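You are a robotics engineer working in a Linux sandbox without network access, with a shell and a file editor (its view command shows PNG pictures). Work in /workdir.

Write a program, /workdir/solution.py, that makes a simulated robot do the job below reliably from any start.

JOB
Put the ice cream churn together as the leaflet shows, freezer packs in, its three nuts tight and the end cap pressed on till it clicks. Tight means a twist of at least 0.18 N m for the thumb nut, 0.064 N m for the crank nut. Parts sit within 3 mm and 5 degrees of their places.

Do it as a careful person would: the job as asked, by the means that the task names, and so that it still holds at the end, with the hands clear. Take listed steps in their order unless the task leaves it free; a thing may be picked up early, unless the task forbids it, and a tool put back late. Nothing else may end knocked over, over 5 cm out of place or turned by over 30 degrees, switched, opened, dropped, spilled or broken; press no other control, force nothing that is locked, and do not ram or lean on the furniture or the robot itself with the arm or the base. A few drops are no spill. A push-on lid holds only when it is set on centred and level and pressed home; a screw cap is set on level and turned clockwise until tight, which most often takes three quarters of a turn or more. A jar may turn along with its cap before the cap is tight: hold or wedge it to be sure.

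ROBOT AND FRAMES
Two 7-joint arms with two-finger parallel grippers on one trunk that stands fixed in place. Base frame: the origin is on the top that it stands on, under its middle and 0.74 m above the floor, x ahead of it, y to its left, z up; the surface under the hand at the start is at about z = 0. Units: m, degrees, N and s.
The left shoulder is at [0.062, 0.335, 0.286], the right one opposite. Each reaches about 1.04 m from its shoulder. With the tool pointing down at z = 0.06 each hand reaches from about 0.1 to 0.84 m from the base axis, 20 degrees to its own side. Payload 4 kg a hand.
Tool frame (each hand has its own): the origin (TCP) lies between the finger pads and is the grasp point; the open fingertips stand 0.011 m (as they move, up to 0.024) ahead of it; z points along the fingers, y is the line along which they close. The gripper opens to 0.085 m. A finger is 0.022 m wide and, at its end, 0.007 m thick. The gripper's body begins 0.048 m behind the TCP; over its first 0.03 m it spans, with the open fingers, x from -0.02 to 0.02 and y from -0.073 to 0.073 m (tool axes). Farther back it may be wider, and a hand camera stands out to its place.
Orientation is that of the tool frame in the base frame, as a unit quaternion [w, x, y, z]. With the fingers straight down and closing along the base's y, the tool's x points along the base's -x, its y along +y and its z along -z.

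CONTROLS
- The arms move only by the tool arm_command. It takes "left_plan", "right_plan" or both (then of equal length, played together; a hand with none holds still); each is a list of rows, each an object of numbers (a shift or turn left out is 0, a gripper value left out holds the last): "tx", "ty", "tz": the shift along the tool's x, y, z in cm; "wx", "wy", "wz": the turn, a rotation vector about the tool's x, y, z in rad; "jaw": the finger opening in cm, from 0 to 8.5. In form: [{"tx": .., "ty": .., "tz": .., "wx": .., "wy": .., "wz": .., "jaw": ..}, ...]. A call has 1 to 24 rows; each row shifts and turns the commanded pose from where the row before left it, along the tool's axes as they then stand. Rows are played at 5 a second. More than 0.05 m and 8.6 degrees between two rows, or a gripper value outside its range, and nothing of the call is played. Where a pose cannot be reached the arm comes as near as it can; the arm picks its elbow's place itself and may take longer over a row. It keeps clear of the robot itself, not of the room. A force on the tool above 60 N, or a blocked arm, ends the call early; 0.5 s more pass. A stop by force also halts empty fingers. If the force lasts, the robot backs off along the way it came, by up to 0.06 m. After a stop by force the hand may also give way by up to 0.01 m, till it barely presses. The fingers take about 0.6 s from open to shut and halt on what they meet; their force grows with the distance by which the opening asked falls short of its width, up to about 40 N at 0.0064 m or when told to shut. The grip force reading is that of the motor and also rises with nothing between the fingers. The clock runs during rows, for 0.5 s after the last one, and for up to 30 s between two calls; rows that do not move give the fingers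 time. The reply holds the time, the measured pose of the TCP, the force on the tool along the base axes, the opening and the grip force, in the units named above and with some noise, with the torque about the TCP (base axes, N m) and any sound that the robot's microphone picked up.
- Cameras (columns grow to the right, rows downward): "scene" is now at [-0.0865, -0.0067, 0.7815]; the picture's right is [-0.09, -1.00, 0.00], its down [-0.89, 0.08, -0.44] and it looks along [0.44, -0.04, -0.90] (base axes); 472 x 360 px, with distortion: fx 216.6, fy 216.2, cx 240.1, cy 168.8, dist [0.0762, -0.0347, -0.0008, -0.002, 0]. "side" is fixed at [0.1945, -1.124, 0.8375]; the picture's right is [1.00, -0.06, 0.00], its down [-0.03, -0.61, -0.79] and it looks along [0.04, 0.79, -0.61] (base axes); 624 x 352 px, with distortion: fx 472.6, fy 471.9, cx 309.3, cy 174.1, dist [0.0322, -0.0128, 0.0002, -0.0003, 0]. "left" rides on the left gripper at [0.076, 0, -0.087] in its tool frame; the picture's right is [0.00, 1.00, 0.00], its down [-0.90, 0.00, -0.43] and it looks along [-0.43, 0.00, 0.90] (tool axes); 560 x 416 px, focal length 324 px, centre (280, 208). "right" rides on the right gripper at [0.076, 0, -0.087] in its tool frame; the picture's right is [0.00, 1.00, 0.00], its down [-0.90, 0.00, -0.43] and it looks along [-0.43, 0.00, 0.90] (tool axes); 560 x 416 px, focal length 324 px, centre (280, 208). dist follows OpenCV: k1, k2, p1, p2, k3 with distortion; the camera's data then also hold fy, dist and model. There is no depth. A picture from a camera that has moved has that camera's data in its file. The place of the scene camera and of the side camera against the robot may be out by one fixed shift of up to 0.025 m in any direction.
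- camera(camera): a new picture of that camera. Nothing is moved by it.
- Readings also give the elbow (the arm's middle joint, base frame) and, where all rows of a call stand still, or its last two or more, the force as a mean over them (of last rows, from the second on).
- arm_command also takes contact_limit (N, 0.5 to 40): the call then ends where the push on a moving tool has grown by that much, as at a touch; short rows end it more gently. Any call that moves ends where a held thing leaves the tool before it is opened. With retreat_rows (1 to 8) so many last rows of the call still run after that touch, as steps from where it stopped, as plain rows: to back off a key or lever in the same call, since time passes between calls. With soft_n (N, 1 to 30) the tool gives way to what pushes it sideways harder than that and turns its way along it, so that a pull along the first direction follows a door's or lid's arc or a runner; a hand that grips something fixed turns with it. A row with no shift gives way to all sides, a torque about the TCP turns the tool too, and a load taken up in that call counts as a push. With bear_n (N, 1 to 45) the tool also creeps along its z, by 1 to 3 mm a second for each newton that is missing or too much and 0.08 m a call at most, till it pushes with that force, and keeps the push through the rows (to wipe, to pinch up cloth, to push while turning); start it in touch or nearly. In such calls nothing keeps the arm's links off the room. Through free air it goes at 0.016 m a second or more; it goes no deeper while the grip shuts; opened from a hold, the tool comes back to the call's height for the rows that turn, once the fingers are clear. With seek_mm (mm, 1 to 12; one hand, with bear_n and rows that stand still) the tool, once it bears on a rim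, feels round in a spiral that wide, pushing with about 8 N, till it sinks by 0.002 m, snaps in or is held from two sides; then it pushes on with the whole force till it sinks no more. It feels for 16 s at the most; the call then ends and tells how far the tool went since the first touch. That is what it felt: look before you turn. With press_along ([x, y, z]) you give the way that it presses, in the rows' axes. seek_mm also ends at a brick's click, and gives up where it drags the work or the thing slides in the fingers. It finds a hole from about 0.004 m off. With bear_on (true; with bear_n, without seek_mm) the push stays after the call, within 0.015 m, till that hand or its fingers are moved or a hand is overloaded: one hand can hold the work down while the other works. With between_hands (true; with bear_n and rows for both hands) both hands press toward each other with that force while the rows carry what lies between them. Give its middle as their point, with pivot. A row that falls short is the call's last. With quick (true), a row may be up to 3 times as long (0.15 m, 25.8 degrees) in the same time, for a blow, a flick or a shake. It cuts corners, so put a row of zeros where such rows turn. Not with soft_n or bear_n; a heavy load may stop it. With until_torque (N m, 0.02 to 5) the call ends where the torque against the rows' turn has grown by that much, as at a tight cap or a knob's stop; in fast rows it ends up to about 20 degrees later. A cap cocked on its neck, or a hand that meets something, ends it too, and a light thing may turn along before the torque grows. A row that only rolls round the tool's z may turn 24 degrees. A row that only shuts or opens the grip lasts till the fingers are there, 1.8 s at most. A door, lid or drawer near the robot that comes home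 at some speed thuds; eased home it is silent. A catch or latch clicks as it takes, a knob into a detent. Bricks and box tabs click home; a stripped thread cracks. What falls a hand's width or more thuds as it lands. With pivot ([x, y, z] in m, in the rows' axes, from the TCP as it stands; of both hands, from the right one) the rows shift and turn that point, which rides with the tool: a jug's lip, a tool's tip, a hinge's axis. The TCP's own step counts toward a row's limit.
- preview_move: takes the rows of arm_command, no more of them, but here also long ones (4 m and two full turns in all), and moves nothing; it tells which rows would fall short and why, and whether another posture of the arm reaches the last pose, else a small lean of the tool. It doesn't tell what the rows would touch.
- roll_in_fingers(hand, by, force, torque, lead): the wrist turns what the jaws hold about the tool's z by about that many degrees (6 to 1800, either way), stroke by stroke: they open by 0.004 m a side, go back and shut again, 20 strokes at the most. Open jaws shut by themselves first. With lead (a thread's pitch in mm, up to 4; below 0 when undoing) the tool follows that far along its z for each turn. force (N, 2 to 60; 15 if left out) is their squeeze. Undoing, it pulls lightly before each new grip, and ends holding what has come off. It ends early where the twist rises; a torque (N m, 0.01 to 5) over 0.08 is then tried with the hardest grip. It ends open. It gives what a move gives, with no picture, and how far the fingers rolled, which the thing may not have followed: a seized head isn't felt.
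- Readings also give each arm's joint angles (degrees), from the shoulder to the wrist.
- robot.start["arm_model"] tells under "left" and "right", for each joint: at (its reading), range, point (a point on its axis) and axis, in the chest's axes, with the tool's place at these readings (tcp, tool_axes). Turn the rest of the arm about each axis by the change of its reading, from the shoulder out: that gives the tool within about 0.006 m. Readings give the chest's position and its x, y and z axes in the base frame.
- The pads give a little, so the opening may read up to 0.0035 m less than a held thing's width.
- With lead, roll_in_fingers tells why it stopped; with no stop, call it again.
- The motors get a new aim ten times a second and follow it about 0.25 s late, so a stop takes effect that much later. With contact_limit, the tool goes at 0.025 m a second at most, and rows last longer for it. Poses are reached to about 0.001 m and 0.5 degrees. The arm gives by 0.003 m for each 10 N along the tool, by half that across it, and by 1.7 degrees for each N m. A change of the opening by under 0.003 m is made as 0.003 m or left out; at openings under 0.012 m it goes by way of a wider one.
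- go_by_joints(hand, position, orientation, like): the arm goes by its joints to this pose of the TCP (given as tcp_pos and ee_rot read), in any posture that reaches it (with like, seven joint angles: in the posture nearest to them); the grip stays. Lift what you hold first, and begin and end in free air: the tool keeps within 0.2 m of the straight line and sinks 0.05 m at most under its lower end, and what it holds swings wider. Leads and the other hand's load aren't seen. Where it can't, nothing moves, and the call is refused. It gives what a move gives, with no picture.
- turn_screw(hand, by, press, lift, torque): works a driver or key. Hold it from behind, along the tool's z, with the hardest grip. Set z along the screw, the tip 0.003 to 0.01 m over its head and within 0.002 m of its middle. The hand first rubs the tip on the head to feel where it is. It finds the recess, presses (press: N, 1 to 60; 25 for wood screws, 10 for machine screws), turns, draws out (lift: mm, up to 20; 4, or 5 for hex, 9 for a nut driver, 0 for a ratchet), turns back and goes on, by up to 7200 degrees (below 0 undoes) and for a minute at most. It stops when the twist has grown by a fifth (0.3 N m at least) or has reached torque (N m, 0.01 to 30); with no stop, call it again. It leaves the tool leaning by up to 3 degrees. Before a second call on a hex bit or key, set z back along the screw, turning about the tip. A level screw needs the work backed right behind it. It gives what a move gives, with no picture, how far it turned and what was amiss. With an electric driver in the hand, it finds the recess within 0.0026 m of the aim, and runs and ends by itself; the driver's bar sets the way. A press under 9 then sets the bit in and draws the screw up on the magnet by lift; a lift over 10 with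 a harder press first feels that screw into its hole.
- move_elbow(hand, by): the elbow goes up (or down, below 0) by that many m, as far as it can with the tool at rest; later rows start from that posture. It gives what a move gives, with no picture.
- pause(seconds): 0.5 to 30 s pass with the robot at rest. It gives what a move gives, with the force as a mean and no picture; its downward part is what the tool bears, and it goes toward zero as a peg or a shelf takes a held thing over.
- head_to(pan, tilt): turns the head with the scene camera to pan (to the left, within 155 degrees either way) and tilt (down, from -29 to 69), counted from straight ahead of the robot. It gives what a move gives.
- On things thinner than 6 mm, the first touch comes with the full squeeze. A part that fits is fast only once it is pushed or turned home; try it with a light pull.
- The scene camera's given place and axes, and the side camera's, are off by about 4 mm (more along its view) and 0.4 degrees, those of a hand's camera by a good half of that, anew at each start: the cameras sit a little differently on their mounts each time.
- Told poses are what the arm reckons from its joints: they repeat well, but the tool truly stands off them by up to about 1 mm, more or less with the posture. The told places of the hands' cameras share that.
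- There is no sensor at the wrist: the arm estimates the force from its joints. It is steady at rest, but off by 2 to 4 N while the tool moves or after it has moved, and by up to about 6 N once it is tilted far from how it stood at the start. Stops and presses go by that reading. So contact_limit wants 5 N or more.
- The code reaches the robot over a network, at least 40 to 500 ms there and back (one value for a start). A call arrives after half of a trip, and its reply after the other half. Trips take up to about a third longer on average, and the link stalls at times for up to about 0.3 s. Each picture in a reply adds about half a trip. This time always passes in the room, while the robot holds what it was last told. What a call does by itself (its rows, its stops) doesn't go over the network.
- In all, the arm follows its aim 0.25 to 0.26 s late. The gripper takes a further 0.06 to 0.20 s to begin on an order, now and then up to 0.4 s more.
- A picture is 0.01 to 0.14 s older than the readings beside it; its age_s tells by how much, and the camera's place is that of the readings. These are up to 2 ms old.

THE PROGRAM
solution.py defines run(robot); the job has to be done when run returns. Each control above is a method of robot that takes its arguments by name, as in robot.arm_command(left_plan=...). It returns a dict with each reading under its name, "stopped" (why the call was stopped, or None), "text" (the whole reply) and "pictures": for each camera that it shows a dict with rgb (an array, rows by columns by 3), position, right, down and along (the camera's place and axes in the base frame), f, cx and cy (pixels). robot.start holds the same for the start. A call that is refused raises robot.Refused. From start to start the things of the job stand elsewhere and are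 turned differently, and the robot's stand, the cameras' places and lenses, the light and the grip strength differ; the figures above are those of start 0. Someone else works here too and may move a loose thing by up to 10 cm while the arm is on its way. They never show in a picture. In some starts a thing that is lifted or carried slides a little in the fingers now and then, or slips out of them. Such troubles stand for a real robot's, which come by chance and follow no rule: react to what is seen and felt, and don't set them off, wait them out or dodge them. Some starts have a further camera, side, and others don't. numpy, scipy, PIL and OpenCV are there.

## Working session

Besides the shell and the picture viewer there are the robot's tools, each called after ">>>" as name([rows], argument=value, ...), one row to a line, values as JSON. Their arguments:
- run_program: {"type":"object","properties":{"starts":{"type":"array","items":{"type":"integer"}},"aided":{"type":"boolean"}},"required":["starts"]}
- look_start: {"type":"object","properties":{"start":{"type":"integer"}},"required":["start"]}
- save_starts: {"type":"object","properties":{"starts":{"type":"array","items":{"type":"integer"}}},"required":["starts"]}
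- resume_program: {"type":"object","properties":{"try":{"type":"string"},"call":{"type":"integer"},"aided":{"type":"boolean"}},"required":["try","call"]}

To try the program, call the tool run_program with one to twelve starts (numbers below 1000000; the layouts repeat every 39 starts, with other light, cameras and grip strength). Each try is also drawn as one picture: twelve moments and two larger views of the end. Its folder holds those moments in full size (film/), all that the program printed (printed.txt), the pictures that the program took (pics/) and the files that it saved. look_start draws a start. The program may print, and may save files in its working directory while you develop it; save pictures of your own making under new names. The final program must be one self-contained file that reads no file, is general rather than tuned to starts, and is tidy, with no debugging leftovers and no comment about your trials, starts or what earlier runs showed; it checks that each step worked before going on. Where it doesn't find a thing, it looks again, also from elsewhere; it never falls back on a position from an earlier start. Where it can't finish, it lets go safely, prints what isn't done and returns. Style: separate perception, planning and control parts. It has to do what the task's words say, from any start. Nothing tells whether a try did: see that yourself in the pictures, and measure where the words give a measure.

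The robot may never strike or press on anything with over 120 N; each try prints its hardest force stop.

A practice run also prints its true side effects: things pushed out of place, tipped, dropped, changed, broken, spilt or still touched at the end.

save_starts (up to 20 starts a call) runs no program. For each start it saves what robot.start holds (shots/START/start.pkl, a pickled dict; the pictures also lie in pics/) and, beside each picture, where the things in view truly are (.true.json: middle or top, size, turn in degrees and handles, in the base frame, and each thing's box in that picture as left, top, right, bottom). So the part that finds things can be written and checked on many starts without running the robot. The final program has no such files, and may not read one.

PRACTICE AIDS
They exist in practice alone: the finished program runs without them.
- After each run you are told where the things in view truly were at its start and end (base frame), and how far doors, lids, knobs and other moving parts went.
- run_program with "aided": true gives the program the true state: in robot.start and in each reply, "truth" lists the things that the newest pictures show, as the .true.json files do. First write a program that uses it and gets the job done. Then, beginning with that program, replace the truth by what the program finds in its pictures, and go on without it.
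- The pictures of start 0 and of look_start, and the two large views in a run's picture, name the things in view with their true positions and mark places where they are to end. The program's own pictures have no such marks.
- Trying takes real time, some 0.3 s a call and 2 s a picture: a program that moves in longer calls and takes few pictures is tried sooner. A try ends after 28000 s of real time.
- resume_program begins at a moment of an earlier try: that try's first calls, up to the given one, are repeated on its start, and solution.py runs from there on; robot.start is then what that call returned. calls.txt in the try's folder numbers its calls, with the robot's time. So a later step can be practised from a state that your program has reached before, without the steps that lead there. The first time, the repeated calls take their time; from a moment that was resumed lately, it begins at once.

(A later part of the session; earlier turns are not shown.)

```bash
cd /workdir; cat src/25_parts.py src/30_fit.py
```

```text
# ======================================================================================
# The parts of the churn, each drawn upright on its origin, and the things around them
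# ======================================================================================

FLOOR = 8.0
SLEEVES = [turn("z", angle) @ shift(62.6) for angle in (45, 135, 225, 315)]
STUDS = [shift(104), shift(-104)]
CRANK_PIN = shift(70)
BOARD = 8.0
STAND = shift(122, -90)


def draw_tub():
    shape = Shape().lathe([(0, 0), (85.4, 0), (92.3, 126), (83.7, 126), (80.7, FLOOR), (0, FLOOR)],
                          sides=64)
    shape.lathe([(48.8, FLOOR), (48.8, 21), (44.8, 21), (44.8, FLOOR)], sides=48, smooth=(0, 3))
    for sleeve in SLEEVES:
        shape.tube((13.4, 30.5), (11.5, 28.3), FLOOR, 35, sleeve)
    for stud, angle in zip(STUDS, (0, 180)):
        shape.lathe([(9.1, 125.5), (9.1, 149.5), (0, 149.5)], stud)
        shape.lathe([(3, 149.5), (3, 167), (2, 168), (0, 168)], stud, sides=16, smooth=(1,))
        shape.prism([(89, 100), (115, 120), (115, 125.5), (89, 125.5)], -12.8, 12.8,
                    turn("z", angle) @ turn("x", 90))
    return shape.finish(1.5)


def draw_can():
    shape = Shape().lathe([(0, 0), (43, 0), (44, 1), (44, 118), (41.7, 118), (41.7, 3.4), (0, 3.4)],
                          sides=48, smooth=(1, 5))
    return shape.lathe([(8, 3.4), (8, 17), (4.5, 17), (4.5, 3.4)], smooth=(0,)).finish(1.2)


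def draw_shaft():
    shape = Shape().lathe([(0, 0), (3, 0), (4, 1.5), (4, 14.5)], sides=16, smooth=(2, 3))
    shape.lathe([(0, 14.5), (10, 14.5), (10, 17.7), (0, 17.7)]).box((4, 4), 17.7, 169.5)
    return shape.lathe([(3, 169.5), (3, 179), (2, 180), (0, 180)], sides=16,
                       smooth=(0, 1)).finish(0.8)


def draw_paddle():
    shape = Shape().tube((9, 9), (5.3, 5.3), 0, 28)
    for angle in (0, 90, 180, 270):
        shape.box((14.5, 1.6), 1.5, 19.4, turn("z", angle) @ shift(23.5))
    return shape.finish(0.8)


def draw_lid():
    return Shape().lathe([(6.3, 6), (36.1, 6), (36.1, 0), (38.9, 0), (40.7, 1.8), (40.7, 6),
                          (46, 6), (46, 9), (14, 9), (14, 22), (6.9, 22), (6.3, 21), (6.3, 6)],
                         sides=48, smooth=(12,)).finish(1)


def draw_pack():
    shape = Shape().box((26.5, 9.9), 0.5, 95.3)
    shape.edges = []
    corners = np.array(list(itertools.product((-25.3, 25.3), (-8.7, 8.7), (1.7, 94.1)))) * MM
    shape.walls += [(a, b, 1.7 * MM, 1.7 * MM) for a, b in itertools.combinations(corners, 2)
                    if np.count_nonzero(a - b) == 1]
    return shape.lathe([(8.45, 95.8), (8.45, 109), (7.5, 110), (0, 110)], smooth=(1,)).finish(1)


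def draw_bridge():
    end = [(104 + 13 * np.cos(t), 13 * np.sin(t)) for t in np.linspace(0.1, 2.26, 10)]
    ring = [(19 * np.cos(t), 19 * np.sin(t)) for t in np.linspace(0.74, 1.47, 5)]
    half = end + ring + [(-x, y) for x, y in (end + ring)[::-1]]
    shape = Shape().prism(half + [(x, -y) for x, y in half[::-1]], 0, 8, smooth=True)
    for hole, radius in zip([np.eye(4), *STUDS], (9.3, 5, 5)):
        shape.lathe([(radius, 8)], hole)
    return shape.finish(1)


def draw_collar(hole, neck, shoulder, radius, height):
    return Shape().lathe([(hole, 0), (neck, 0), (neck, shoulder), (radius, shoulder),
                          (radius, height), (hole, height), (hole, 0)], smooth=(6,)).finish(0.7)


def draw_crank():
    shape = Shape().tube((11.2, 11.2), (4.6, 4.6), 0, 15.5).box((33.4, 7.5), 0, 8.7, shift(44.6))
    return shape.lathe([(3.9, 8.7), (3.9, 63), (2.9, 64), (0, 64)], CRANK_PIN, sides=16,
                       smooth=(1,)).finish(0.8)


def draw_grip():
    return Shape().lathe([(5.1, 0), (9.9, 0), (11.7, 15), (11.7, 30), (9.9, 45), (5.6, 45),
                          (5.1, 44), (5.1, 0)], smooth=(2, 3, 7)).finish(0.7)


def draw_dome(hole, radius, shoulder, top, height):
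    return Shape().lathe([(hole, 0), (radius, 0), (radius, shoulder), (top, height),
                          (0, height)]).finish(0.6)


def draw_pack_board():
    shape = Shape().box((150, 135), 0, BOARD)
    for x in (-120, -60, 0, 60):
        shape.tube((15, 32), (12.4, 29), BOARD, 33, shift(x, -90))
    return shape.lathe([(12, BOARD), (12, 25.5), (5, 25.5)], STAND).finish(2)


def draw_bridge_board():
    shape = Shape().box((150, 140), 0, BOARD)
    for x in (-55, 55):
        shape.box((4, 24), BOARD, 18, shift(x, 110))
    return shape.finish(2)


def draw_leaflet():
    return Shape().prism([(0, 0), (286, 0), (143, 259)], -210.5, 210.5, turn("x", 90)).finish(3)


def draw_lugs():
    shape = Shape()
    for stud in STUDS:
        shape.box((11, 12.8), 120, 125.5, stud).lathe([(9.1, 125.5), (9.1, 149.5)], stud)
    return shape.finish(3)


@dataclass(frozen=True)
class Hold:
    """A place to grip a part (mm): the fingers close along one of the azimuths about its z."""

    point: tuple
    width: float
    depth: float
    azimuths: tuple = tuple(range(0, 360, 15))
    final: bool = True


@dataclass(eq=False)
class Kind:
    """A sort of thing: how it looks, how it may lie and where it is gripped.

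    turns is the order of its symmetry about z (0 if round), patch the piece of it that has the
    colour, and perches the heights, besides table and board, at which it may be laid out.
    """

    name: str
    shape: Shape
    colour: str
    turns: int = 0
    count: int = 1
    rests: tuple = ()
    holds: tuple = ()
    patch: Shape = None
    perches: tuple = ()
    loose: bool = True

    def __post_init__(self):
        self.patch = self.patch or self.shape
        self.rests = (np.eye(4), *self.rests)


ON_SIDE, ON_END, OVER = turn("x", 90), turn("y", 90), turn("x", 180)
TUMBLED = (turn("x", 25), turn("x", 52), ON_SIDE, OVER)
SQUARE, ACROSS, ALONG = (0, 90, 180, 270), (90, 270), (0, 180)

TUB = Kind("tub", draw_tub(), "red", 2, patch=draw_lugs())
CAN = Kind("can", draw_can(), "grey", holds=(Hold((42.85, 0, 108), 3, 10, ALONG),),
           patch=Shape().lathe([(44, 117), (44, 118)]).finish(3))
SHAFT = Kind("shaft", draw_shaft(), "pale", 4, rests=(turn("x", 92),), perches=(11,),
             holds=(Hold((0, 0, 160), 8, 10, SQUARE),))
PADDLE = Kind("paddle", draw_paddle(), "pale", 4, 3, (OVER,), (Hold((0, 0, 24), 18, 3.5, SQUARE),))
LID = Kind("lid", draw_lid(), "red", rests=(turn("x", 160),), holds=(Hold((0, 0, 16), 28, 5.5),))
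PACK = Kind("freezer pack", draw_pack(), "blue", 2, 4,
            (ON_SIDE, ON_END, turn("x", 45), turn("y", 45)),
            (Hold((0, 0, 103), 16.9, 6), Hold((0, 0, 68), 54, 8, ALONG, False),
             Hold((0, 0, 68), 20.8, 8, ACROSS, False)),
            Shape().box((27, 10.4), 0, 95.8).finish(3))
BRIDGE = Kind("bridge", draw_bridge(), "red", 2, perches=(18,),
              holds=(Hold((0, 0, 4), 38, 6, ACROSS),))
THUMB_NUT = Kind("thumb nut", draw_collar(3.7, 8.1, 4, 12.8, 14), "yellow", 0, 2, TUMBLED,
                 (Hold((0, 0, 9), 26, 6.5),))
BUSHING = Kind("bushing", draw_collar(6, 9, 8.2, 14, 18), "pale", 0, 1, TUMBLED,
               (Hold((0, 0, 13.5), 28, 4),))
CRANK = Kind("crank", draw_crank(), "pale", 1, rests=tuple(turn("x", a) for a in (20, -20, 92, -92)),
             holds=(Hold((0, 0, 9), 22.4, 6.5, ACROSS),))
GRIP = Kind("crank grip", draw_grip(), "brown", rests=(ON_SIDE,), holds=(Hold((0, 0, 27), 23.4, 9),))
CRANK_NUT = Kind("crank nut", draw_dome(3, 12.5, 15, 10.5, 21), "green", 0, 1, TUMBLED,
                 (Hold((0, 0, 9), 25, 6.5),))
CAP = Kind("end cap", draw_dome(3, 8.7, 11.4, 6, 14.5), "black", 0, 1, TUMBLED,
           (Hold((0, 0, 7), 17.4, 5),))
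PACK_BOARD = Kind("pack board", draw_pack_board(), "plywood", 1, loose=False)
BRIDGE_BOARD = Kind("bridge board", draw_bridge_board(), "plywood", 1, loose=False)
LEAFLET = Kind("leaflet", draw_leaflet(), "grey", 2, loose=False)
BOARDS = (PACK_BOARD, BRIDGE_BOARD)


# ======================================================================================
# Perception: fitting shapes to the edges in pictures
# ======================================================================================

class View:
    """A picture with the pose of its camera (x right, y down, z along the view)."""

    def __init__(self, rgb, camera, focal, centre, tool=None, opening=0.0):
        self.rgb, self.camera, self.focal, self.centre = rgb, camera, focal, np.array(centre)
        self.tool, self.opening = tool, opening
        self.tint, self.robot = None, []

    @property
    def eye(self):
        return self.camera[:3, 3]

    def local(self, points):
        return (points - self.eye) @ self.camera[:3, :3]

    def project(self, points):
        """Pixels of points; the middle of the first pixel is at (0, 0)."""
        local = self.local(points)
        return local[..., :2] / np.maximum(local[..., 2:], 0.01) * self.focal + self.centre

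    def ray(self, pixel):
        return unit(self.camera[:3, :3] @ np.r_[(pixel - self.centre) / self.focal, 1])

    def at_height(self, pixel, height):
        ray = self.ray(pixel)
        return self.eye + ray * (height - self.eye[2]) / min(ray[2], -0.05)

    def frames(self, pixels, margin=0):
        size = np.array(self.rgb.shape[1::-1])
        return ((pixels >= margin) & (pixels <= size - 1 - margin)).all(-1)

    def hidden(self, points, bodies, slack=1.5 * MM):
        """Which points lie behind one of the bodies, given as (shape, pose)."""
        covered = np.zeros(len(points), bool)
        for shape, pose in bodies:
            eye = apply(inverse(pose), self.eye)
            rays = apply(inverse(pose), points) - eye
            reach = np.linalg.norm(rays, axis=1)
            along = np.clip(rays @ (shape.middle - eye) / reach ** 2, 0, 1)
            miss = np.linalg.norm(eye + along[:, None] * rays - shape.middle, axis=1)
            near = np.flatnonzero((miss < shape.radius) & ~covered)
            if not len(near):
                continue
            a, b, c = (shape.triangles - eye).transpose(1, 0, 2)
            planes = np.stack([np.cross(b, c), np.cross(c, a), np.cross(a, b)])
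            volume = (planes[0] * a).sum(1)
            front = volume < -1e-13
            planes = (planes[:, front] / volume[front, None]).astype(np.float32)
            u, v, w = planes @ rays[near].T.astype(np.float32)
            beyond = (reach[near] / (reach[near] - slack)).astype(np.float32)
            covered[near] = ((np.minimum(np.minimum(u, v), w) >= 0) & (u + v + w > beyond)).any(0)
        return covered


class Contours:
    """The lines of a shape that show in a view, and the edge strength found across them."""

    STEP = 0.5
    PLAIN = 0.12

    def __init__(self, shape, pose, view, blockers, reach, most=500):
        points, tangents = shape.contours(apply(inverse(pose), view.eye))
        points, tangents = apply(pose, points), tangents @ pose[:3, :3].T
        pixels = view.project(points)
        length = np.linalg.norm(view.project(points + shape.spacing * tangents) - pixels, axis=1)
        share = np.minimum(length / 2.5, 1) * view.frames(pixels, 3)
        share *= min(1, 2 * most / max(share.sum(), 1))
        keep = np.flatnonzero(np.diff(np.floor(np.cumsum(share)), prepend=0) > 0)
        keep = keep[~view.hidden(points[keep], [(shape, pose), *blockers])]
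        points, tangents, self.pixels = points[keep], tangents[keep], pixels[keep]
        along = unit(view.project(points + 1e-4 * tangents) - self.pixels)
        self.normals = along[:, ::-1] * [-1, 1]
        self.points, self.view = points, view
        local = view.local(points)
        slope = np.c_[self.normals, -(self.normals * local[:, :2]).sum(1) / local[:, 2]]
        slope = (slope * view.focal / local[:, 2:]) @ view.camera[:3, :3].T
        lever = points - apply(pose, shape.middle)
        self.jacobian = np.c_[slope, np.cross(lever, slope)]
        self.strength = self._strength(view.rgb, along, reach)

    def _strength(self, rgb, along, reach):
        """Contrast of edges parallel to each line, at half-pixel steps across it."""
        offsets = np.arange(-reach - 1, reach + 1.1, self.STEP)
        if not len(along):
            return np.zeros((0, len(offsets) - 4), np.float32)
        line = self.pixels[:, None] + offsets[:, None] * self.normals[:, None]
        grid = np.concatenate([line + k * along[:, None] for k in (-1.2, 0, 1.2)])
        colours = cv2.remap(rgb, grid.astype(np.float32), None, cv2.INTER_CUBIC,
                            borderMode=cv2.BORDER_REPLICATE).astype(np.float32)
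        before, on, after = colours.reshape(3, len(along), -1, 3)
        mean = (before + on + after) / 3
        mix = np.float32([[0.33, 0.9, 0.5], [0.34, -0.9, 0.5], [0.33, 0, -1]])
        across = (((mean[:, 3:-1] - mean[:, 1:-3]) @ mix) ** 2).sum(-1)
        lengthwise = ((((after - before)[:, 2:-2] / 2.4) @ mix) ** 2).sum(-1)
        level = mean.mean((1, 2))[:, None] + 25
        return np.sqrt(np.maximum(across - 2 * lengthwise, 0)) / level * 4


def softened(strength):
    return strength / (strength + Contours.PLAIN)


def search_step(strength, jacobian, spread, random):
    """The pose step, within spread, that lays the lines on the most edges (cross-entropy search)."""
    count, width = strength.shape
    rows = np.arange(count)[:, None] * width
    value = softened(strength)
    value -= 0.5 * value.mean(1, keepdims=True)
    scaled = (jacobian @ spread / Contours.STEP).astype(np.float32)
    mean, root = np.zeros(spread.shape[1]), np.eye(spread.shape[1])
    for _ in range(5):
        blur = np.sqrt(((scaled @ root) ** 2).sum(1).mean()) / 4
        table = cv2.GaussianBlur(value, (0, 1), max(blur, 0.5), borderType=cv2.BORDER_CONSTANT)
        table[:, [0, -1]] = 0
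        steps = mean + random.standard_normal((200, len(mean))) @ root.T
        steps[0] = mean
        columns = np.clip(scaled @ steps.T.astype(np.float32) + width / 2, 0, width - 1)
        scores = table.ravel()[rows + columns.astype(int)].mean(0) - 0.002 * (steps ** 2).sum(1)
        best = steps[np.argsort(-scores)[:20]]
        mean = best[:8].mean(0)
        root = np.linalg.cholesky((best - mean).T @ (best - mean) / 20 + 0.1 * root @ root.T)
    return mean


def nearest_edges(strength, expected, tolerance):
    """Offset in pixels and weight of the best edge near the expected offset on each line."""
    count, width = strength.shape
    offsets = (np.arange(1, width - 1) - (width - 1) / 2) * Contours.STEP
    left, middle, right = strength[:, :-2], strength[:, 1:-1], strength[:, 2:]
    peaks = (middle >= left) & (middle > right)
    weights = softened(middle) ** 2 * peaks
    weights = weights * np.exp(-0.5 * ((offsets - expected[:, None]) / tolerance) ** 2)
    best = np.arange(count), weights.argmax(1)
    curve = np.minimum(left[best] - 2 * middle[best] + right[best], -1e-6)
    fine = np.clip((left[best] - right[best]) / (2 * curve), -0.5, 0.5)
    return offsets[best[1]] + fine * Contours.STEP, weights[best]


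def freedom(slide, lift, lean, spin, axis=UP):
    """How far a fit may move a pose: across and along an axis, and in degrees off and about it."""
    basis = swing(UP, axis)[:3, :3]
    spread = np.zeros((6, 6))
    spread[:3, :3] = basis * [slide, slide, lift]
    spread[3:, 3:] = basis * np.radians([lean, lean, spin])
    return spread


@dataclass
class Fit:
    pose: np.ndarray
    support: float
    count: int


def fit_shape(shape, pose, views, spread, blockers=(), search=True, rounds=2):
    """Move the pose, within about spread, till the shape's lines lie on edges in all views."""
    random = np.random.default_rng(1)
    start, total = pose, np.zeros(6)
    pivot = shift(*apply(pose, shape.middle))
    support, count = 0.0, 0
    for stage in range(-search, rounds):
        nearest = max(min(np.linalg.norm(pivot[:3, 3] - view.eye) for view in views), 0.05)
        travel = np.abs(spread[:3]).max() + 0.6 * np.abs(spread[3:]).max() * shape.radius
        wide = int(np.clip(2.5 * travel * views[0].focal / nearest, 4, 24))
        lines = [Contours(shape, pose, view, [*blockers, *gripper_bodies(view)],
                          wide if stage < 0 else 4, 250 if stage < 0 else 500) for view in views]
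        strength = np.concatenate([line.strength for line in lines])
        jacobian = np.concatenate([line.jacobian for line in lines])
        count = len(strength)
        if count < 12:
            return Fit(start, 0.0, count)
        if stage < 0:
            total = search_step(strength, jacobian, spread, random)
        else:
            scaled, step = jacobian @ spread, np.zeros(6)
            for tolerance in (1.3, 1.0, 0.7, 0.7):
                offsets, weights = nearest_edges(strength, scaled @ step, tolerance)
                weighted = scaled.T * weights * min(1, 60 / count)
                step = np.linalg.solve(weighted @ scaled + np.eye(6), weighted @ offsets - total)
            total = total + step
            support = float(np.sqrt(weights).mean())
        pose = pivot @ nudge(spread @ total) @ inverse(pivot) @ start
    return Fit(pose, support, count)
```

```bash
cd /workdir; cat src/35_mount.py src/40_find.py src/45_scene.py
```

```text
def pad_lines(opening):
    """The edges of the two finger pads as a hand's own camera sees them, in the tool frame."""
    tip, half, rounding = fingertip(opening) / MM, 11.0, 4.5
    root = tip - 37.45
    corner = [(half - rounding * (1 - np.cos(t)), tip - rounding * (1 - np.sin(t)))
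              for t in np.linspace(0, np.pi / 2, 4)]
    outline = [(-half, root), (half, root), *corner, *[(-x, z) for x, z in corner[::-1]]]
    shape = Shape().box((0.1, 0.1), 0, 0.1)
    shape.edges = []
    for side in (1, -1):
        face, rubber, back = side * (opening / 2 / MM + np.array([0, 1.5, 6.68]))
        lines = [((x0, face, z0), (x1, face, z1))
                 for (x0, z0), (x1, z1) in zip(outline, outline[1:] + outline[:1])]
        lines += [((half, y, root), (half, y, tip - rounding)) for y in (rubber, back)]
        lines += [((x, rubber, z), (x, back, z)) for x, z in ((half, root), (10.1, tip - 1.9))]
        shape.edges += list(np.array(lines) * MM)
    return shape.finish(0.7)


def camera_pose(picture):
    axes = np.array([picture["right"], picture["down"], picture["along"]]).T
    return make_pose(Rotation.from_matrix(axes).as_matrix(), picture["position"])


class HandCamera:
    """A camera on a hand, whose true place on its mount is found from the open finger pads."""

    def __init__(self, picture, tool, opening):
        self.told = self.mount = inverse(tool) @ camera_pose(picture)
        view = self.view(picture, opening)
        view.camera, view.tool = self.told, None
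        pads = pad_lines(opening)
        pads.middle, pads.radius = self.told[:3, 3], 0.03
        fit = fit_shape(pads, np.eye(4), [view], freedom(3 * MM, 4 * MM, 0.3, 0.3))
        self.mount = inverse(fit.pose) @ self.told

    def view(self, picture, opening):
        tool = camera_pose(picture) @ inverse(self.told)
        return View(np.ascontiguousarray(picture["rgb"]), tool @ self.mount, picture["f"],
                    (picture["cx"] - 0.5, picture["cy"] - 0.5), tool, opening)


# ======================================================================================
# Perception: finding things by colour, outline and edges
# ======================================================================================

def ramp(values, start, end):
    return np.clip((values - start) / (end - start), 0, 1)


def neutral(a, b):
    return ramp(a + b, -0.14, -0.28) * ramp(a + b, -0.8, -0.65)


COLOURS = {
    "wood": lambda a, b, light, dip: ramp(np.hypot(a + 0.03, b), 0.2, 0.13),
    "plywood": lambda a, b, light, dip: ramp(a - b, -0.035, -0.07) * ramp(np.hypot(a, b), 0.2, 0.14),
    "grey": lambda a, b, light, dip: neutral(a, b),
    "pale": lambda a, b, light, dip: neutral(a, b) * ramp(light, -0.7, -0.3),
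    "black": lambda a, b, light, dip: neutral(a - 0.08, b) * ramp(light, -0.2, -0.5)
    * ramp(dip, 0.15, 0.4),
    "brown": lambda a, b, light, dip: ramp(1.5 * a - 0.5 * b, 0.05, 0.11) * ramp(a - b, 0.3, 0.2)
    * ramp(dip, 0.0, 0.15),
    "red": lambda a, b, light, dip: ramp(a - b, 0.2, 0.4),
    "yellow": lambda a, b, light, dip: ramp(b - a, 0.22, 0.42) * ramp(a, -0.3, -0.2),
    "green": lambda a, b, light, dip: ramp(a, -0.25, -0.45) * ramp(b - 0.25 * a, -0.04, 0.06),
    "blue": lambda a, b, light, dip: ramp(a + b, -0.5, -0.75) * ramp(b - 0.25 * a, -0.16, -0.24),
    "teal": lambda a, b, light, dip: ramp(a, -0.35, -0.5) * ramp(abs(b - 0.25 * a + 0.11), 0.11, 0.07),
}


def tones(rgb):
    """Red against green, green against blue and brightness, all as logarithms."""
    logs = np.log(cv2.GaussianBlur(rgb.astype(np.float32), (0, 0), 0.6) + 4)
    return cv2.transform(logs, np.float32([[1, -1, 0], [0, 1, -1], [1 / 3, 1 / 3, 1 / 3]]))


def table_tint(views):
    """The commonest warm tint in pictures of the table, which sets a camera's white balance."""
    tints = np.concatenate([tones(view.rgb)[::4, ::4, :2].reshape(-1, 2) for view in views])
    counts, a, b = np.histogram2d(*tints.T, bins=50, range=[(0.1, 0.45), (0.1, 0.45)])
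    row, column = np.unravel_index(cv2.GaussianBlur(counts, (0, 0), 2).argmax(), counts.shape)
    return np.median(tints[np.linalg.norm(tints - [a[row], b[column]], axis=1) < 0.04], axis=0)


@lru_cache(maxsize=60)
def colour_map(view, colour):
    """How much each pixel of a view has a colour, from 0 to 1, measured against the table."""
    a, b, light = cv2.split(tones(view.rgb) - np.float32([*view.tint, 0]))
    wood = np.hypot(a + 0.04, b) < 0.1
    light -= np.median(light[wood] if wood.mean() > 0.02 else light)
    width = int(0.035 * view.focal / max(view.eye[2] - 0.02, 0.1)) | 1
    dip = cv2.morphologyEx(light, cv2.MORPH_BLACKHAT, np.ones((width, width), np.uint8))
    return COLOURS[colour](a, b, light, dip).astype(np.float32)


def fill_hulls(size, outlines):
    mask = np.zeros(size, np.uint8)
    for outline in outlines:
        corners = (np.clip(outline, -2000, 2000) * 16).astype(np.int32)
        cv2.fillConvexPoly(mask, cv2.convexHull(corners), 1, shift=4)
    return mask


def silhouette(view, hulls, grow=0):
    """Mask of convex point sets in a view."""
    ahead = [hull for hull in hulls if view.local(hull)[:, 2].max() > 0.02]
    mask = fill_hulls(view.rgb.shape[:2], [view.project(hull) for hull in ahead])
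    return cv2.dilate(mask, np.ones((2 * grow + 1, 2 * grow + 1), np.uint8))


def hulls_of(shape, pose):
    return [apply(pose, hull) for hull in shape.hulls]


class Grid:
    """Square cells in a level plane about a middle point; columns run along x and rows along y."""

    def __init__(self, middle, half, cell):
        counts = np.ceil(np.broadcast_to(half, 2) / cell).astype(int)
        self.cell, self.size = cell, tuple(2 * counts[::-1] + 1)
        self.corner = np.array(middle, float) - np.r_[counts * cell, 0]

    def point(self, row, column):
        return self.corner + np.array([column, row, 0]) * self.cell

    def peak(self, values):
        return self.point(*np.unravel_index(values.argmax(), values.shape))

    def _mapping(self, view):
        rays = view.camera[:3, :3].T @ np.c_[np.eye(3)[:, :2] * self.cell, self.corner - view.eye]
        return np.r_[rays[:2] * view.focal + np.outer(view.centre, rays[2]), rays[2:]]

    def sample(self, view, image):
        """An image of a view, laid onto the plane."""
        return cv2.warpPerspective(image, self._mapping(view), self.size[::-1],
                                   flags=cv2.INTER_LINEAR | cv2.WARP_INVERSE_MAP)

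    def show(self, view, values):
        """Values of the cells as they appear in a view."""
        return cv2.warpPerspective(values, self._mapping(view), view.rgb.shape[1::-1])

    def shadow(self, hulls, eye):
        """The cells that convex point sets cover as seen from the eye."""
        rays = [hull - eye for hull in hulls]
        cast = [eye + ray * (self.corner[2] - eye[2]) / np.minimum(ray[:, 2:], -0.02)
                for ray in rays]
        return fill_hulls(self.size, [(hull - self.corner)[:, :2] / self.cell for hull in cast])


class Evidence:
    """Where a colour shows in some views, within the table and beside known bodies."""

    def __init__(self, colour, views, hulls, grid, table):
        self.views = list(views)
        self.open = {view: (grid.show(view, table) > silhouette(view, hulls + view.robot, 2))
                     .astype(np.float32) for view in views}
        self.colour = {view: colour_map(view, colour) * self.open[view] for view in views}

    def share(self, grid):
        """For each cell, the share of the views that show the colour there."""
        seen = sum(grid.sample(view, self.open[view]) for view in self.views)
        return sum(grid.sample(view, self.colour[view]) for view in self.views) / (seen + 0.3)

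    def best_views(self, points, count):
        """The nearest views among those that show most of the points."""
        def merit(view):
            pixels = view.project(points)
            column, row = pixels[view.frames(pixels)].astype(int).T
            distance = np.linalg.norm(points.mean(0) - view.eye)
            return self.open[view][row, column].sum() / len(points) / distance
        merits = {view: merit(view) for view in self.views}
        ranked = sorted(self.views, key=merits.get, reverse=True)
        return [view for view in ranked[:count] if merits[view] > 0.15 * merits[ranked[0]]]

    def match(self, patch, pose, views):
        """How well a patch is filled with the colour, less how much of it spills round the patch."""
        totals = np.zeros((2, 2))
        for view in views:
            inside = silhouette(view, hulls_of(patch, pose))
            near, far = (cv2.dilate(inside, np.ones((n, n), np.uint8)) for n in (3, 9))
            for total, mask in zip(totals, (inside > 0, far > near)):
                total += self.colour[view][mask].sum(), self.open[view][mask].sum()
        filled, spilt = totals[:, 0] / (totals[:, 1] + 15)
        return filled - spilt


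@dataclass(eq=False)
class Thing:
    kind: Kind
    pose: np.ndarray
    score: float = 0.0

    @property
    def body(self):
        return self.kind.shape, self.pose

    @property
    def middle(self):
        return apply(self.pose, self.kind.shape.middle)


@lru_cache(maxsize=None)
def attitudes(kind):
    """The rotations in which a kind is looked for."""
    step = 15 if kind.shape.radius < 0.08 else 6
    found = []
    for rest in kind.rests:
        period = 360 if abs(rest[2, 2]) < 0.999 else 360 // kind.turns if kind.turns else 1
        found += [turn("z", yaw) @ rest for yaw in range(0, period, step if kind.turns else 20)]
    return found


def lowest(shape, pose):
    return apply(pose, shape.corners)[:, 2].min()


def set_on(shape, pose, level):
    return raised(pose, level - lowest(shape, pose))


def guess_poses(kind, evidence, spot, level):
    """Poses near a spot, best first, in which the kind's outline covers the most of its colour."""
    patch = kind.patch
    slack = 0.01 + 0.8 * np.linalg.norm((patch.high - patch.low)[:2]) / 2
    cell = np.clip(patch.radius / 25, 0.8 * MM, 4 * MM)
    views = evidence.best_views(spot + 0.5 * np.r_[np.eye(3), -np.eye(3)] * min(slack, 0.05), 3)
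    if not views:
        return []
    stamp = Grid(spot, 1.2 * patch.radius, cell)
    window = Grid(spot, 1.2 * patch.radius + slack, cell)
    fields = [window.sample(view, evidence.colour[view] - 0.4 * evidence.open[view])
              for view in views]
    guesses = []
    for attitude in attitudes(kind):
        pose = shift(*(spot - apply(attitude, patch.middle))) @ attitude
        pose = set_on(kind.shape, pose, level)
        hulls = hulls_of(patch, pose)
        votes = sum(cv2.matchTemplate(values, stamp.shadow(hulls, view.eye).astype(np.float32),
                                      cv2.TM_CCORR) for view, values in zip(views, fields))
        offset = window.peak(votes) - stamp.corner
        guesses.append((votes.max(), shift(*offset) @ pose))
    return [pose for _, pose in sorted(guesses, key=lambda guess: -guess[0])]


class Scene:
    """What is known to be on the table."""

    MIDDLE, HALF = np.array([0.29, 0.0, 0.0]), np.array([0.39, 0.9])
    SURE = 0.5

    def __init__(self):
        self.things, self.clutter = [], []
        self.grid = Grid(self.MIDDLE, self.HALF, 3 * MM)
        self.table = np.ones(self.grid.size, np.uint8)

    def all_of(self, *kinds):
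        return [thing for thing in self.things if thing.kind in kinds]

    def floor(self, points):
        """Height of the table or of a board under points."""
        heights = np.zeros(points.shape[:-1])
        for board in self.all_of(*BOARDS):
            local = apply(inverse(board.pose), points)[..., :2]
            heights[(abs(local) < board.kind.shape.high[:2]).all(-1)] = BOARD * MM
        return heights

    def is_level(self, point, radius):
        """Whether no edge of a board runs within radius of a point."""
        ring = np.array([heading_vector(angle) for angle in range(0, 360, 30)])
        return np.ptp(self.floor(point + radius * ring)) == 0

    def evidence(self, colour, views, *without):
        hulls = [hull for thing in self.things if thing not in without
                 for hull in hulls_of(*thing.body)[thing.kind in BOARDS:]]
        return Evidence(colour, views, hulls + self.clutter, self.grid, self.table)

    def outline_table(self, views):
        """Find how far the table goes and where cloth lies on it."""
        wood = (self.evidence("wood", views).share(self.grid) > 0.6).astype(np.uint8)
        wood = cv2.morphologyEx(wood, cv2.MORPH_OPEN, np.ones((9, 9), np.uint8))
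        hull = fill_hulls(self.grid.size, [np.argwhere(wood)[:, ::-1]])
        self.table = cv2.erode(hull, np.ones((5, 5), np.uint8))
        cloth = (self.evidence("teal", views).share(self.grid) > 0.45).astype(np.uint8)
        cloth = cv2.morphologyEx(cloth, cv2.MORPH_OPEN, np.ones((9, 9), np.uint8))
        for outline in cv2.findContours(cloth, cv2.RETR_EXTERNAL, cv2.CHAIN_APPROX_SIMPLE)[0]:
            foot = np.array([self.grid.point(row, column) for column, row in outline[:, 0]])
            self.clutter.append(np.r_[foot, 0.8 * foot + 0.2 * foot.mean(0) + 0.04 * UP])

    def spots(self, kind, evidence, near, reach):
        """Likely places of a kind: where its colour shows from all sides at its height."""
        patch, cell = kind.patch, self.grid.cell
        size = np.clip(np.sort(np.ptp(patch.hulls[0], axis=0))[1], 0.015, 0.2) / cell
        allowed = self.table
        if near is not None:
            centre = ((near - self.grid.corner)[:2] / cell).astype(int).tolist()
            allowed = allowed & cv2.circle(0 * allowed, centre, int(reach / cell), 1, -1)
        found = []
        for height in {round(apply(set_on(kind.shape, rest, 0.004), patch.middle)[2] / 0.015)
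                       for rest in kind.rests}:
            grid = Grid(self.MIDDLE + 0.015 * height * UP, self.HALF, cell)
            share = evidence.share(grid) ** 2
            blobs = cv2.GaussianBlur(share, (0, 0), size / 4)
            blobs = (blobs - 0.7 * kind.loose * cv2.blur(share, (int(3 * size),) * 2)) * allowed
            for _ in range(5):
                row, column = np.unravel_index(blobs.argmax(), blobs.shape)
                found.append((blobs[row, column], grid.point(row, column)))
                cv2.circle(blobs, (int(column), int(row)), int(size + patch.radius / cell / 2), 0, -1)
        found.sort(key=lambda spot: -spot[0])
        spots = []
        for value, point in found:
            if value > max(0.2 * found[0][0], 0.02) and all(
                    np.linalg.norm(point - other) > 0.02 for other in spots):
                spots.append(point)
        return spots[:6]

    def settle(self, shape, pose):
        """The pose in which a shape comes to rest if it only tips and sinks."""
        centre = apply(pose, shape.centre)
        points = apply(pose, np.r_[shape.corners, shape.surface]) - centre
        points = points[points[:, 2] < points[:, 2].min() + 0.022]
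        points = points[::len(points) // 900 + 1]
        axes = np.array([heading_vector(angle) for angle in range(0, 360, 15)] + [np.zeros(3)])
        tip, step = np.eye(3), np.radians(2)
        for _ in range(40):
            tips = Rotation.from_rotvec(axes * step).as_matrix() @ tip
            moved = points @ tips.transpose(0, 2, 1)
            heights = (self.floor(centre + moved) - moved[..., 2]).max(1)
            if heights.min() < heights[-1] - 1e-6:
                tip = tips[heights.argmin()]
            elif (step := step / 2) < 0.002:
                break
        pose = make_pose(tip, np.r_[centre[:2], heights.min()]) @ shift(*-centre) @ pose
        return levelled(pose) if tilt_of(pose) < 2 else pose

    def resting(self, kind, pose):
        """Distinct poses near a given one in which a thing can rest."""
        if not kind.loose or kind is TUB:
            return [set_on(kind.shape, levelled(pose), 0)]
        poses = [set_on(kind.shape, levelled(pose), perch * MM) for perch in kind.perches
                 if tilt_of(pose) < 20]
        level = self.is_level(apply(pose, kind.shape.middle), kind.shape.radius + 0.004)
        for x, y in [(0, 0)] + [(3, 3), (-3, 3), (3, -3), (-3, -3)] * (not level):
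            rest = self.settle(kind.shape, shift(x * MM, y * MM) @ pose)
            rest = shift(-x * MM, -y * MM) @ rest
            if all(abs(rest - other)[2] @ [10, 10, 0, 400] > 1 for other in poses):
                poses.append(rest)
        return poses

    def judge(self, kind, pose, evidence, views, spread):
        """Fit a thing to the views and give it a score for its colour and its edges."""
        blockers = [thing.body for thing in self.things
                    if thing.kind.loose and gap(thing.pose, pose) < 0.25]
        fit = fit_shape(kind.shape, pose, views, spread, blockers)
        mirrors = kind is SHAFT and tilt_of(pose) < 20
        match = 0.7 if mirrors else max(evidence.match(kind.patch, fit.pose, views), 0)
        return Thing(kind, fit.pose, np.sqrt(match * fit.support) - 0.02 * tilt_of(fit.pose) / 90)

    def refine(self, kind, pose, evidence, views):
        """The thing that fits the views best near a pose; resting poses are preferred."""
        slack = np.clip(kind.shape.radius / 15, 3 * MM, 8 * MM)
        lean = np.clip(0.3 / kind.shape.radius, 2, 10)
        spin = min(lean, 8) if kind.turns or tilt_of(pose) > 10 else 0.01
        free = self.judge(kind, pose, evidence, views, freedom(slack, slack, lean, spin))
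        options = [free] * (kind.loose and kind is not TUB and len(views) > 1)
        starts = [free.pose] + [pose] * (tilt_of(pose) < 1 < tilt_of(free.pose) / 5)
        for rest in [rest for start in starts for rest in self.resting(kind, start)]:
            loose = 0.01 if tilt_of(rest) < 1 else 1
            spread = freedom(slack, loose * 0.7 * MM, loose * 2, spin)
            options.append(self.judge(kind, rest, evidence, views, spread))
            options[-1].score += 0.03
        return max(options, key=lambda option: option.score)

    def guesses(self, kind, evidence, near, reach):
        """Rough poses for a kind, each with the views that show it best."""
        guesses = []
        for spot in self.spots(kind, evidence, near, reach):
            level = self.floor(spot) * kind.loose
            poses = guess_poses(kind, evidence, spot, level)
            if poses and not kind.loose:
                poses = guess_poses(kind, evidence, apply(poses[0], kind.patch.middle), level)
            kept = []
            for pose in poses:
                alike = sum(np.allclose(pose[2, :3], other[2, :3]) for other in kept)
                if alike < 2 and not (kind is SHAFT and tilt_of(pose) < 20):
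                    kept.append(pose)
            for pose in kept[:7]:
                if views := evidence.best_views(apply(pose, kind.patch.surface[::20]), 3):
                    match = evidence.match(kind.patch, pose, views) - 0.04 * tilt_of(pose) / 90
                    guesses.append((match, pose, views))
        guesses.sort(key=lambda guess: -guess[0])
        return [guess[1:] for guess in guesses[:6] if guess[0] > max(0.6 * guesses[0][0], 0.15)]

    def find(self, kind, views, near=None, reach=0.13):
        """The best sighting of a thing of a kind that is not among the known ones, or None."""
        evidence = self.evidence(kind.colour, views)
        guesses = self.guesses(kind, evidence, near, reach)
        for board in self.all_of(PACK_BOARD) * (kind is SHAFT):
            pose = raised(board.pose @ metres(STAND), kind.perches[0] * MM)
            guesses.append((pose, evidence.best_views(apply(pose, kind.shape.surface[::20]), 3)))
        sightings = [self.refine(kind, pose, evidence, seen) for pose, seen in guesses if seen]
        self.debug = sorted(sightings, key=lambda t: -t.score)
        return max(sightings, key=lambda thing: thing.score, default=None)
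```

```bash
cd /workdir; cat src/50_kinematics.py src/70_arm.py; cat dev/lib.py dev/f1.py dev/s1.py dev/c3.py; cat build.sh
```

```text
# ======================================================================================
# Planning: postures of the arms
# ======================================================================================

def pointing(heading, pitch=0.0):
    """Tool axes with the camera side toward heading; pitch swings the fingers to that side."""
    return turn("z", heading) @ turn("y", -pitch) @ turn("x", 180)


class Kinematics:
    """An arm whose seven joints turn about z, y, z, y, z, y and z of the link before them."""

    AXES = "zyzyzyz"
    MARGIN = np.array([6, 6, 6, 4, 6, 4, 10])

    def __init__(self, model, chest):
        points = np.r_[np.array(model["point"])[1::2], [model["tcp"]]] + chest
        self.shoulder = points[0]
        self.lengths = np.linalg.norm(np.diff(points, axis=0), axis=1)
        self.low, self.high = np.array(model["range"]).T + [self.MARGIN, -self.MARGIN]
        frame, self.signs = np.eye(4), []
        for name, axis, angle in zip(self.AXES, model["axis"], model["at"]):
            self.signs.append(np.sign(frame[:3, "xyz".index(name)] @ axis))
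            frame = frame @ turn(name, self.signs[-1] * angle)
        self.flange = inverse(frame) @ make_pose(np.array(model["tool_axes"]).T, 0)

    def forward(self, joints):
        """The elbow, the wrist and the tool's pose."""
        frame, points = shift(*self.shoulder), []
        for index, (name, angle) in enumerate(zip(self.AXES, joints * np.array(self.signs))):
            frame = frame @ turn(name, angle)
            if name == "y":
                frame = frame @ shift(z=self.lengths[index // 2])
                points.append(frame[:3, 3])
        return points[0], points[1], frame @ self.flange

    def solve(self, tool):
        """Joint angles for a pose of the tool with the elbow up, or None if it is out of reach."""
        upper, fore, hand = self.lengths
        reach = tool[:3, 3] - hand * tool[:3, 2] - self.shoulder
        distance = np.linalg.norm(reach)
        if not 0.25 < distance < upper + fore - 0.02 or np.hypot(*reach[:2]) < 0.07:
            return None
        bend = np.arccos((distance ** 2 - upper ** 2 - fore ** 2) / (2 * upper * fore))
        lean = np.arccos(reach[2] / distance) - np.arctan2(fore * np.sin(bend),
                                                           upper + fore * np.cos(bend))
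        swivel, lean, bend = bearing(reach), np.degrees(lean), np.degrees(bend)
        wrist = inverse(turn("z", swivel) @ turn("y", lean + bend)) @ tool @ self.flange.T
        twist = wrap(bearing(wrist[:2, 2]), 180)
        wrist = turn("z", -twist) @ wrist
        nod = bearing(wrist[[2, 0], 2])
        roll = bearing((turn("y", -nod) @ wrist)[:2, 0])
        joints = np.array([swivel, lean, 0, bend, twist, nod, roll]) * self.signs
        fits = (joints > self.low).all() and (joints < self.high).all()
        return joints if fits and abs(swivel) < 130 else None


# ======================================================================================
# Control: moves of one arm
# ======================================================================================

class Trouble(Exception):
    """A step did not go as planned."""


def rows_between(start, target, pace):
    """Even steps from one pose to another, as a list of poses."""
    angle = np.degrees(np.linalg.norm(step_of(inverse(start) @ target)[3:]))
    count = int(max(gap(start, target) / pace, angle / 8)) + 1
    return [blend(start, target, (index + 1) / count) for index in range(count)]


def row_of(start, target):
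    step = step_of(inverse(start) @ target) * [100, 100, 100, 1, 1, 1]
    return dict(zip(("tx", "ty", "tz", "wx", "wy", "wz"), step.tolist()))


class Arm:
    """An arm with its hand and its camera."""

    def __init__(self, robot, side):
        self.robot, self.side, self.readings = robot, side, robot.start
        self.kinematics = Kinematics(robot.start["arm_model"][side], robot.start["chest position"])
        self.camera = HandCamera(robot.start["pictures"][side], self.pose, self.opening)

    @property
    def pose(self):
        w, x, y, z = self.readings[self.side + "_ee_rot"]
        return make_pose(Rotation.from_quat([x, y, z, w]).as_matrix(),
                         self.readings[self.side + "_tcp_pos"])

    @property
    def joints(self):
        return np.array(self.readings[self.side + "_joint angles"])

    @property
    def opening(self):
        return self.readings[self.side + "_width"]

    def look(self):
        picture = self.robot.camera(camera=self.side)["pictures"][self.side]
        return self.camera.view(picture, self.opening)

    def play(self, rows, **options):
        """Play rows of any number; returns why they were stopped, or None."""
        for first in range(0, len(rows), 24):
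            plan = {self.side + "_plan": rows[first:first + 24]}
            self.readings = self.robot.arm_command(**plan, **options)
            if self.readings["stopped"]:
                break
        return self.readings["stopped"]

    def glide(self, *targets, pace=0.045, jaw=None, **options):
        """Move on straight lines through the poses, easing into the last."""
        poses = [self.pose]
        for target in targets:
            poses += rows_between(poses[-1], target, pace)
        if gap(*poses[-2:]) > 0.012:
            poses[-1:] = [blend(*poses[-2:], share) for share in (0.6, 0.9, 1)]
        rows = [row_of(a, b) for a, b in zip(poses, poses[1:])]
        if jaw is not None:
            rows[0]["jaw"] = jaw * 100
        return self.play(rows, **options)

    def set_jaw(self, opening):
        return self.play([{"jaw": opening * 100}])

    def swing_to(self, target, joints):
        """Move by the joints to a pose of the tool."""
        x, y, z, w = Rotation.from_matrix(target[:3, :3]).as_quat().tolist()
        self.readings = self.robot.go_by_joints(hand=self.side, position=target[:3, 3].tolist(),
                                                orientation=[w, x, y, z], like=joints.tolist())
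        return self.readings["stopped"]
import glob,pickle,sys,time,json
import numpy as np, cv2
def loadsrc(g,upto='99'):
    for f in sorted(glob.glob('/workdir/src/*.py')):
        if f.split('/')[-1][:2]<=upto: exec(compile(open(f).read(),f,'exec'),g)
loadsrc(globals())
from PIL import Image
np.set_printoptions(precision=4,suppress=True,linewidth=170)
TOLD={'left':make_pose((turn('z',90)@turn('x',-25.46))[:3,:3],[0.0748,0.0012,-0.0870]),'right':make_pose((turn('z',90)@turn('x',-25.48))[:3,:3],[0.0767,0.00095,-0.0861])}
def rawview(d,h,width=0.0853,mount=None):
    R=np.array([d['right'],d['down'],d['along']]).T; u,s,vt=np.linalg.svd(R)
    cam=make_pose(u@vt,d['position']); tool=cam@inverse(TOLD[h])
    v=View(np.ascontiguousarray(d['rgb']),cam if mount is None else tool@mount,d['f'],(d['cx']-0.5,d['cy']-0.5),tool,width); v.hand=h
    return v
def loadview(f,h=None,width=None,mounts=None):
    d=pickle.load(open(f,'rb')); h=h or d['hand']
    if width is None: width=d['width'] if 'width' in d else d['state'].get(h+'_width',0.0853)
    return rawview(d,h,width,mounts and mounts[h])
def overlay(view,items,scale=4,pad=12,box=None,grip=True,size=None):
    pts=[]
    for it in items:
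        sh,pose=it[:2]
        c=Contours(sh,pose,view,(gripper_bodies(view) if grip else [])+[i[:2] for i in items if i is not it],2,3000); pts.append(c.pixels)
    allp=np.concatenate(pts)
    if box is None:
        if len(allp)==0: allp=np.array([[0,0],[559,415.]])
        box=np.r_[np.maximum(allp.min(0)-pad,0),np.minimum(allp.max(0)+pad,[560,416])].astype(int)
    im=view.rgb[box[1]:box[3],box[0]:box[2]]
    if size: scale=size/max(im.shape[:2])
    im=cv2.resize(im,None,fx=scale,fy=scale,interpolation=cv2.INTER_CUBIC)
    cols=[(0,255,0),(255,0,255),(0,255,255),(255,255,0)]
    for k,p in enumerate(pts):
        for u in p:
            q=((u-box[:2]+0.5)*scale-0.5).round().astype(int); cv2.rectangle(im,tuple(q),tuple(q+(scale>2)),cols[k%4],-1)
    return im
def sheet(ims,out='/workdir/tmp/m.png',W=1800,labels=None):
    x=y=h=0; pos=[]
    for im in ims:
        if x+im.shape[1]>W and x: x=0;y+=h;h=0
        pos.append((x,y)); x+=im.shape[1]+2; h=max(h,im.shape[0]+2)
    S=np.zeros((y+h,max(p[0]+i.shape[1] for p,i in zip(pos,ims)),3),np.uint8)
    for k,((x,y),im) in enumerate(zip(pos,ims)):
        S[y:y+im.shape[0],x:x+im.shape[1]]=im
        if labels: cv2.putText(S,str(labels[k]),(x+2,y+12),0,0.42,(255,255,0),1,cv2.LINE_AA)
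    Image.fromarray(S).save(out)
def pview(f):
    d=pickle.load(open(f,'rb')); v=View(d['rgb'],d['camera'],d['focal'],d['centre'],d['tool'],d['opening']); v.side=d.get('side'); return v
SURV={int(p.split('start')[1]):p for p in glob.glob('/workdir/runs/009_start*')+glob.glob('/workdir/runs/010_start*')}
def survey(s): return [pview(f) for f in sorted(glob.glob(SURV[s]+'/v??.pkl'))]
ALLT=pickle.load(open('/workdir/tmp/allt.pkl','rb'))
from c3 import *
KN={'churn tub':TUB,'cream can':CAN,'dasher shaft':SHAFT,'paddle':PADDLE,'can lid':LID,'freezer pack':PACK,'bridge':BRIDGE,'thumb nut':THUMB_NUT,'bushing':BUSHING,'crank':CRANK,'crank grip':GRIP}
def robot_hulls(s,v):
    d=pickle.load(open(f'/workdir/shots/{s}/start.pkl','rb')); H=[rod(*POLE)]
    for h in('left','right'):
        K=Kinematics(d['arm_model'][h],d['chest position']); H.append(rod(K.shoulder*[1,1,0],K.shoulder+[0,0,.06],0.056))
    return H+[h for b in gripper_bodies(v) for h in hulls_of(*b)]
def load(s):
    vs=prep(survey(s))
    for v in vs: v.robot=robot_hulls(s,v)
    return vs
def cmp(s,t):
    T=[x for x in ALLT[s] if KN[x['name']] is t.kind]
    if not T: return ''
    x=min(T,key=lambda x:np.linalg.norm(t.middle-x['centre'])); e=(t.middle-x['centre'])*1000
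    tl=x['tilt']; ye=wrap(yaw_of(t.pose)-x['yaw'],360/t.kind.turns) if t.kind.turns and tl<20 else 0
    bad=np.linalg.norm(e)>4 or abs(tilt_of(t.pose)-tl)>8 or abs(ye)>5
    if t.kind is THUMB_NUT and np.linalg.norm(e)>30: return ''
    return f"{'BAD' if bad else 'ok'} e{e.round(1)} tilt{tl} ye{ye:.0f}"
if __name__=='__main__':
    verbose='-v' in sys.argv
    for s in [int(a) for a in sys.argv[1:] if a!='-v'] or sorted(SURV):
        vs=load(s); sc=Scene(); t00=time.time(); sc.outline_table(vs); low=[]
        for kind in(TUB,LEAFLET,PACK_BOARD,BRIDGE_BOARD,CAN,PACK,LID,BRIDGE,SHAFT,THUMB_NUT,CRANK_NUT,PADDLE,CRANK,BUSHING,GRIP,CAP):
            for i in range(kind.count):
                t0=time.time(); t=sc.find(kind,vs)
                if t is None: print(s,kind.name,'NONE'); continue
                sc.things.append(t); c=cmp(s,t); low.append(f'{t.score:.2f}'[1:])
                if verbose or 'BAD' in c or t.score<0.55: print(s,kind.name,t.middle.round(3),f'tilt {tilt_of(t.pose):.0f} yaw {yaw_of(t.pose):.0f}',c,[round(float(x.score),2) for x in sc.debug],f'{time.time()-t0:.1f}s')
        print(s,f'{time.time()-t00:.0f}s',*low)
        pickle.dump([(t.kind.name,t.pose) for t in sc.things],open(f'/workdir/tmp/found{s}.pkl','wb'))

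import pickle
def dump(arm,name):
    v=arm.look(); pickle.dump(dict(v.__dict__,side=arm.side),open(name+'.pkl','wb')); return v
def run(robot):
    arms={h:Arm(robot,h) for h in('left','right')}
    log=open('log.txt','w')
    stations=[(0.23,0.10,15),(0.42,0.10,20),(0.44,0.33,20),(0.28,0.30,5),(0.37,0.53,18),(0.17,0.55,8)]
    def go(a,x,y,z,pitch,sg):
        head=bearing(np.array([x,y])-a.kinematics.shoulder[:2])
        R=pointing(head,pitch); T=shift(*(np.array([x,y,z])-R[:3,:3]@a.camera.mount[:3,3]))@R
        q=a.kinematics.solve(T); q0=a.joints; t0=a.readings['time']
        if q is None: print('noik',x,y,file=log); return
        try: a.swing_to(T,q)
        except robot.Refused as e: print('refused',x,y,e,file=log); return
        print(a.side,x,y,round(a.readings['time']-t0,1),(q-q0).round(),(a.joints-q).round(),round(gap(a.pose,T),4),a.readings['stopped'],file=log,flush=True)
    go(arms['right'],0.25,-0.7,0.48,0,-1)
    for h,sg in(('left',1),('right',-1)):
        a=arms[h]
        for i,(x,y,p) in enumerate(stations if sg>0 else stations[::-1]):
            go(a,x,sg*y,0.46,p,sg); dump(a,f'v{h[0]}{i}')
from lib import *
def prep(vs):
    for h in('left','right'):
        t=table_tint([v for v in vs if v.side==h])
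        for v in vs:
            if v.side==h: v.tint=t
    return vs
if __name__=='__main__':
    PAL=dict(wood=(90,60,30),plywood=(200,180,110),grey=(230,230,230),black=(255,0,255),brown=(255,120,0),red=(255,0,0),yellow=(255,255,0),green=(0,255,0),blue=(0,0,255),teal=(0,200,200))
    ims=[]
    for s,idx in((4,(0,8,11)),(9,(0,3,8)),(21,(2,3,9)),(38,(3,9,7)),(7,(1,9,10)),(29,(1,8,9))):
        vs=prep(survey(s)); print(s,vs[0].tint,vs[-1].tint)
        for i in idx[:2]:
            v=vs[i]; im=np.zeros(v.rgb.shape,np.float32)
            for c,col in PAL.items():
                m=colour_map(v,c)[...,None]; im=im*(1-m)+m*np.array(col)
            ims.append(cv2.resize(im.astype(np.uint8),None,fx=.83,fy=.83,interpolation=cv2.INTER_AREA))
    sheet(ims,W=1900)
#!/bin/bash
cd /workdir; cat src/*.py "$@" > solution.py
```

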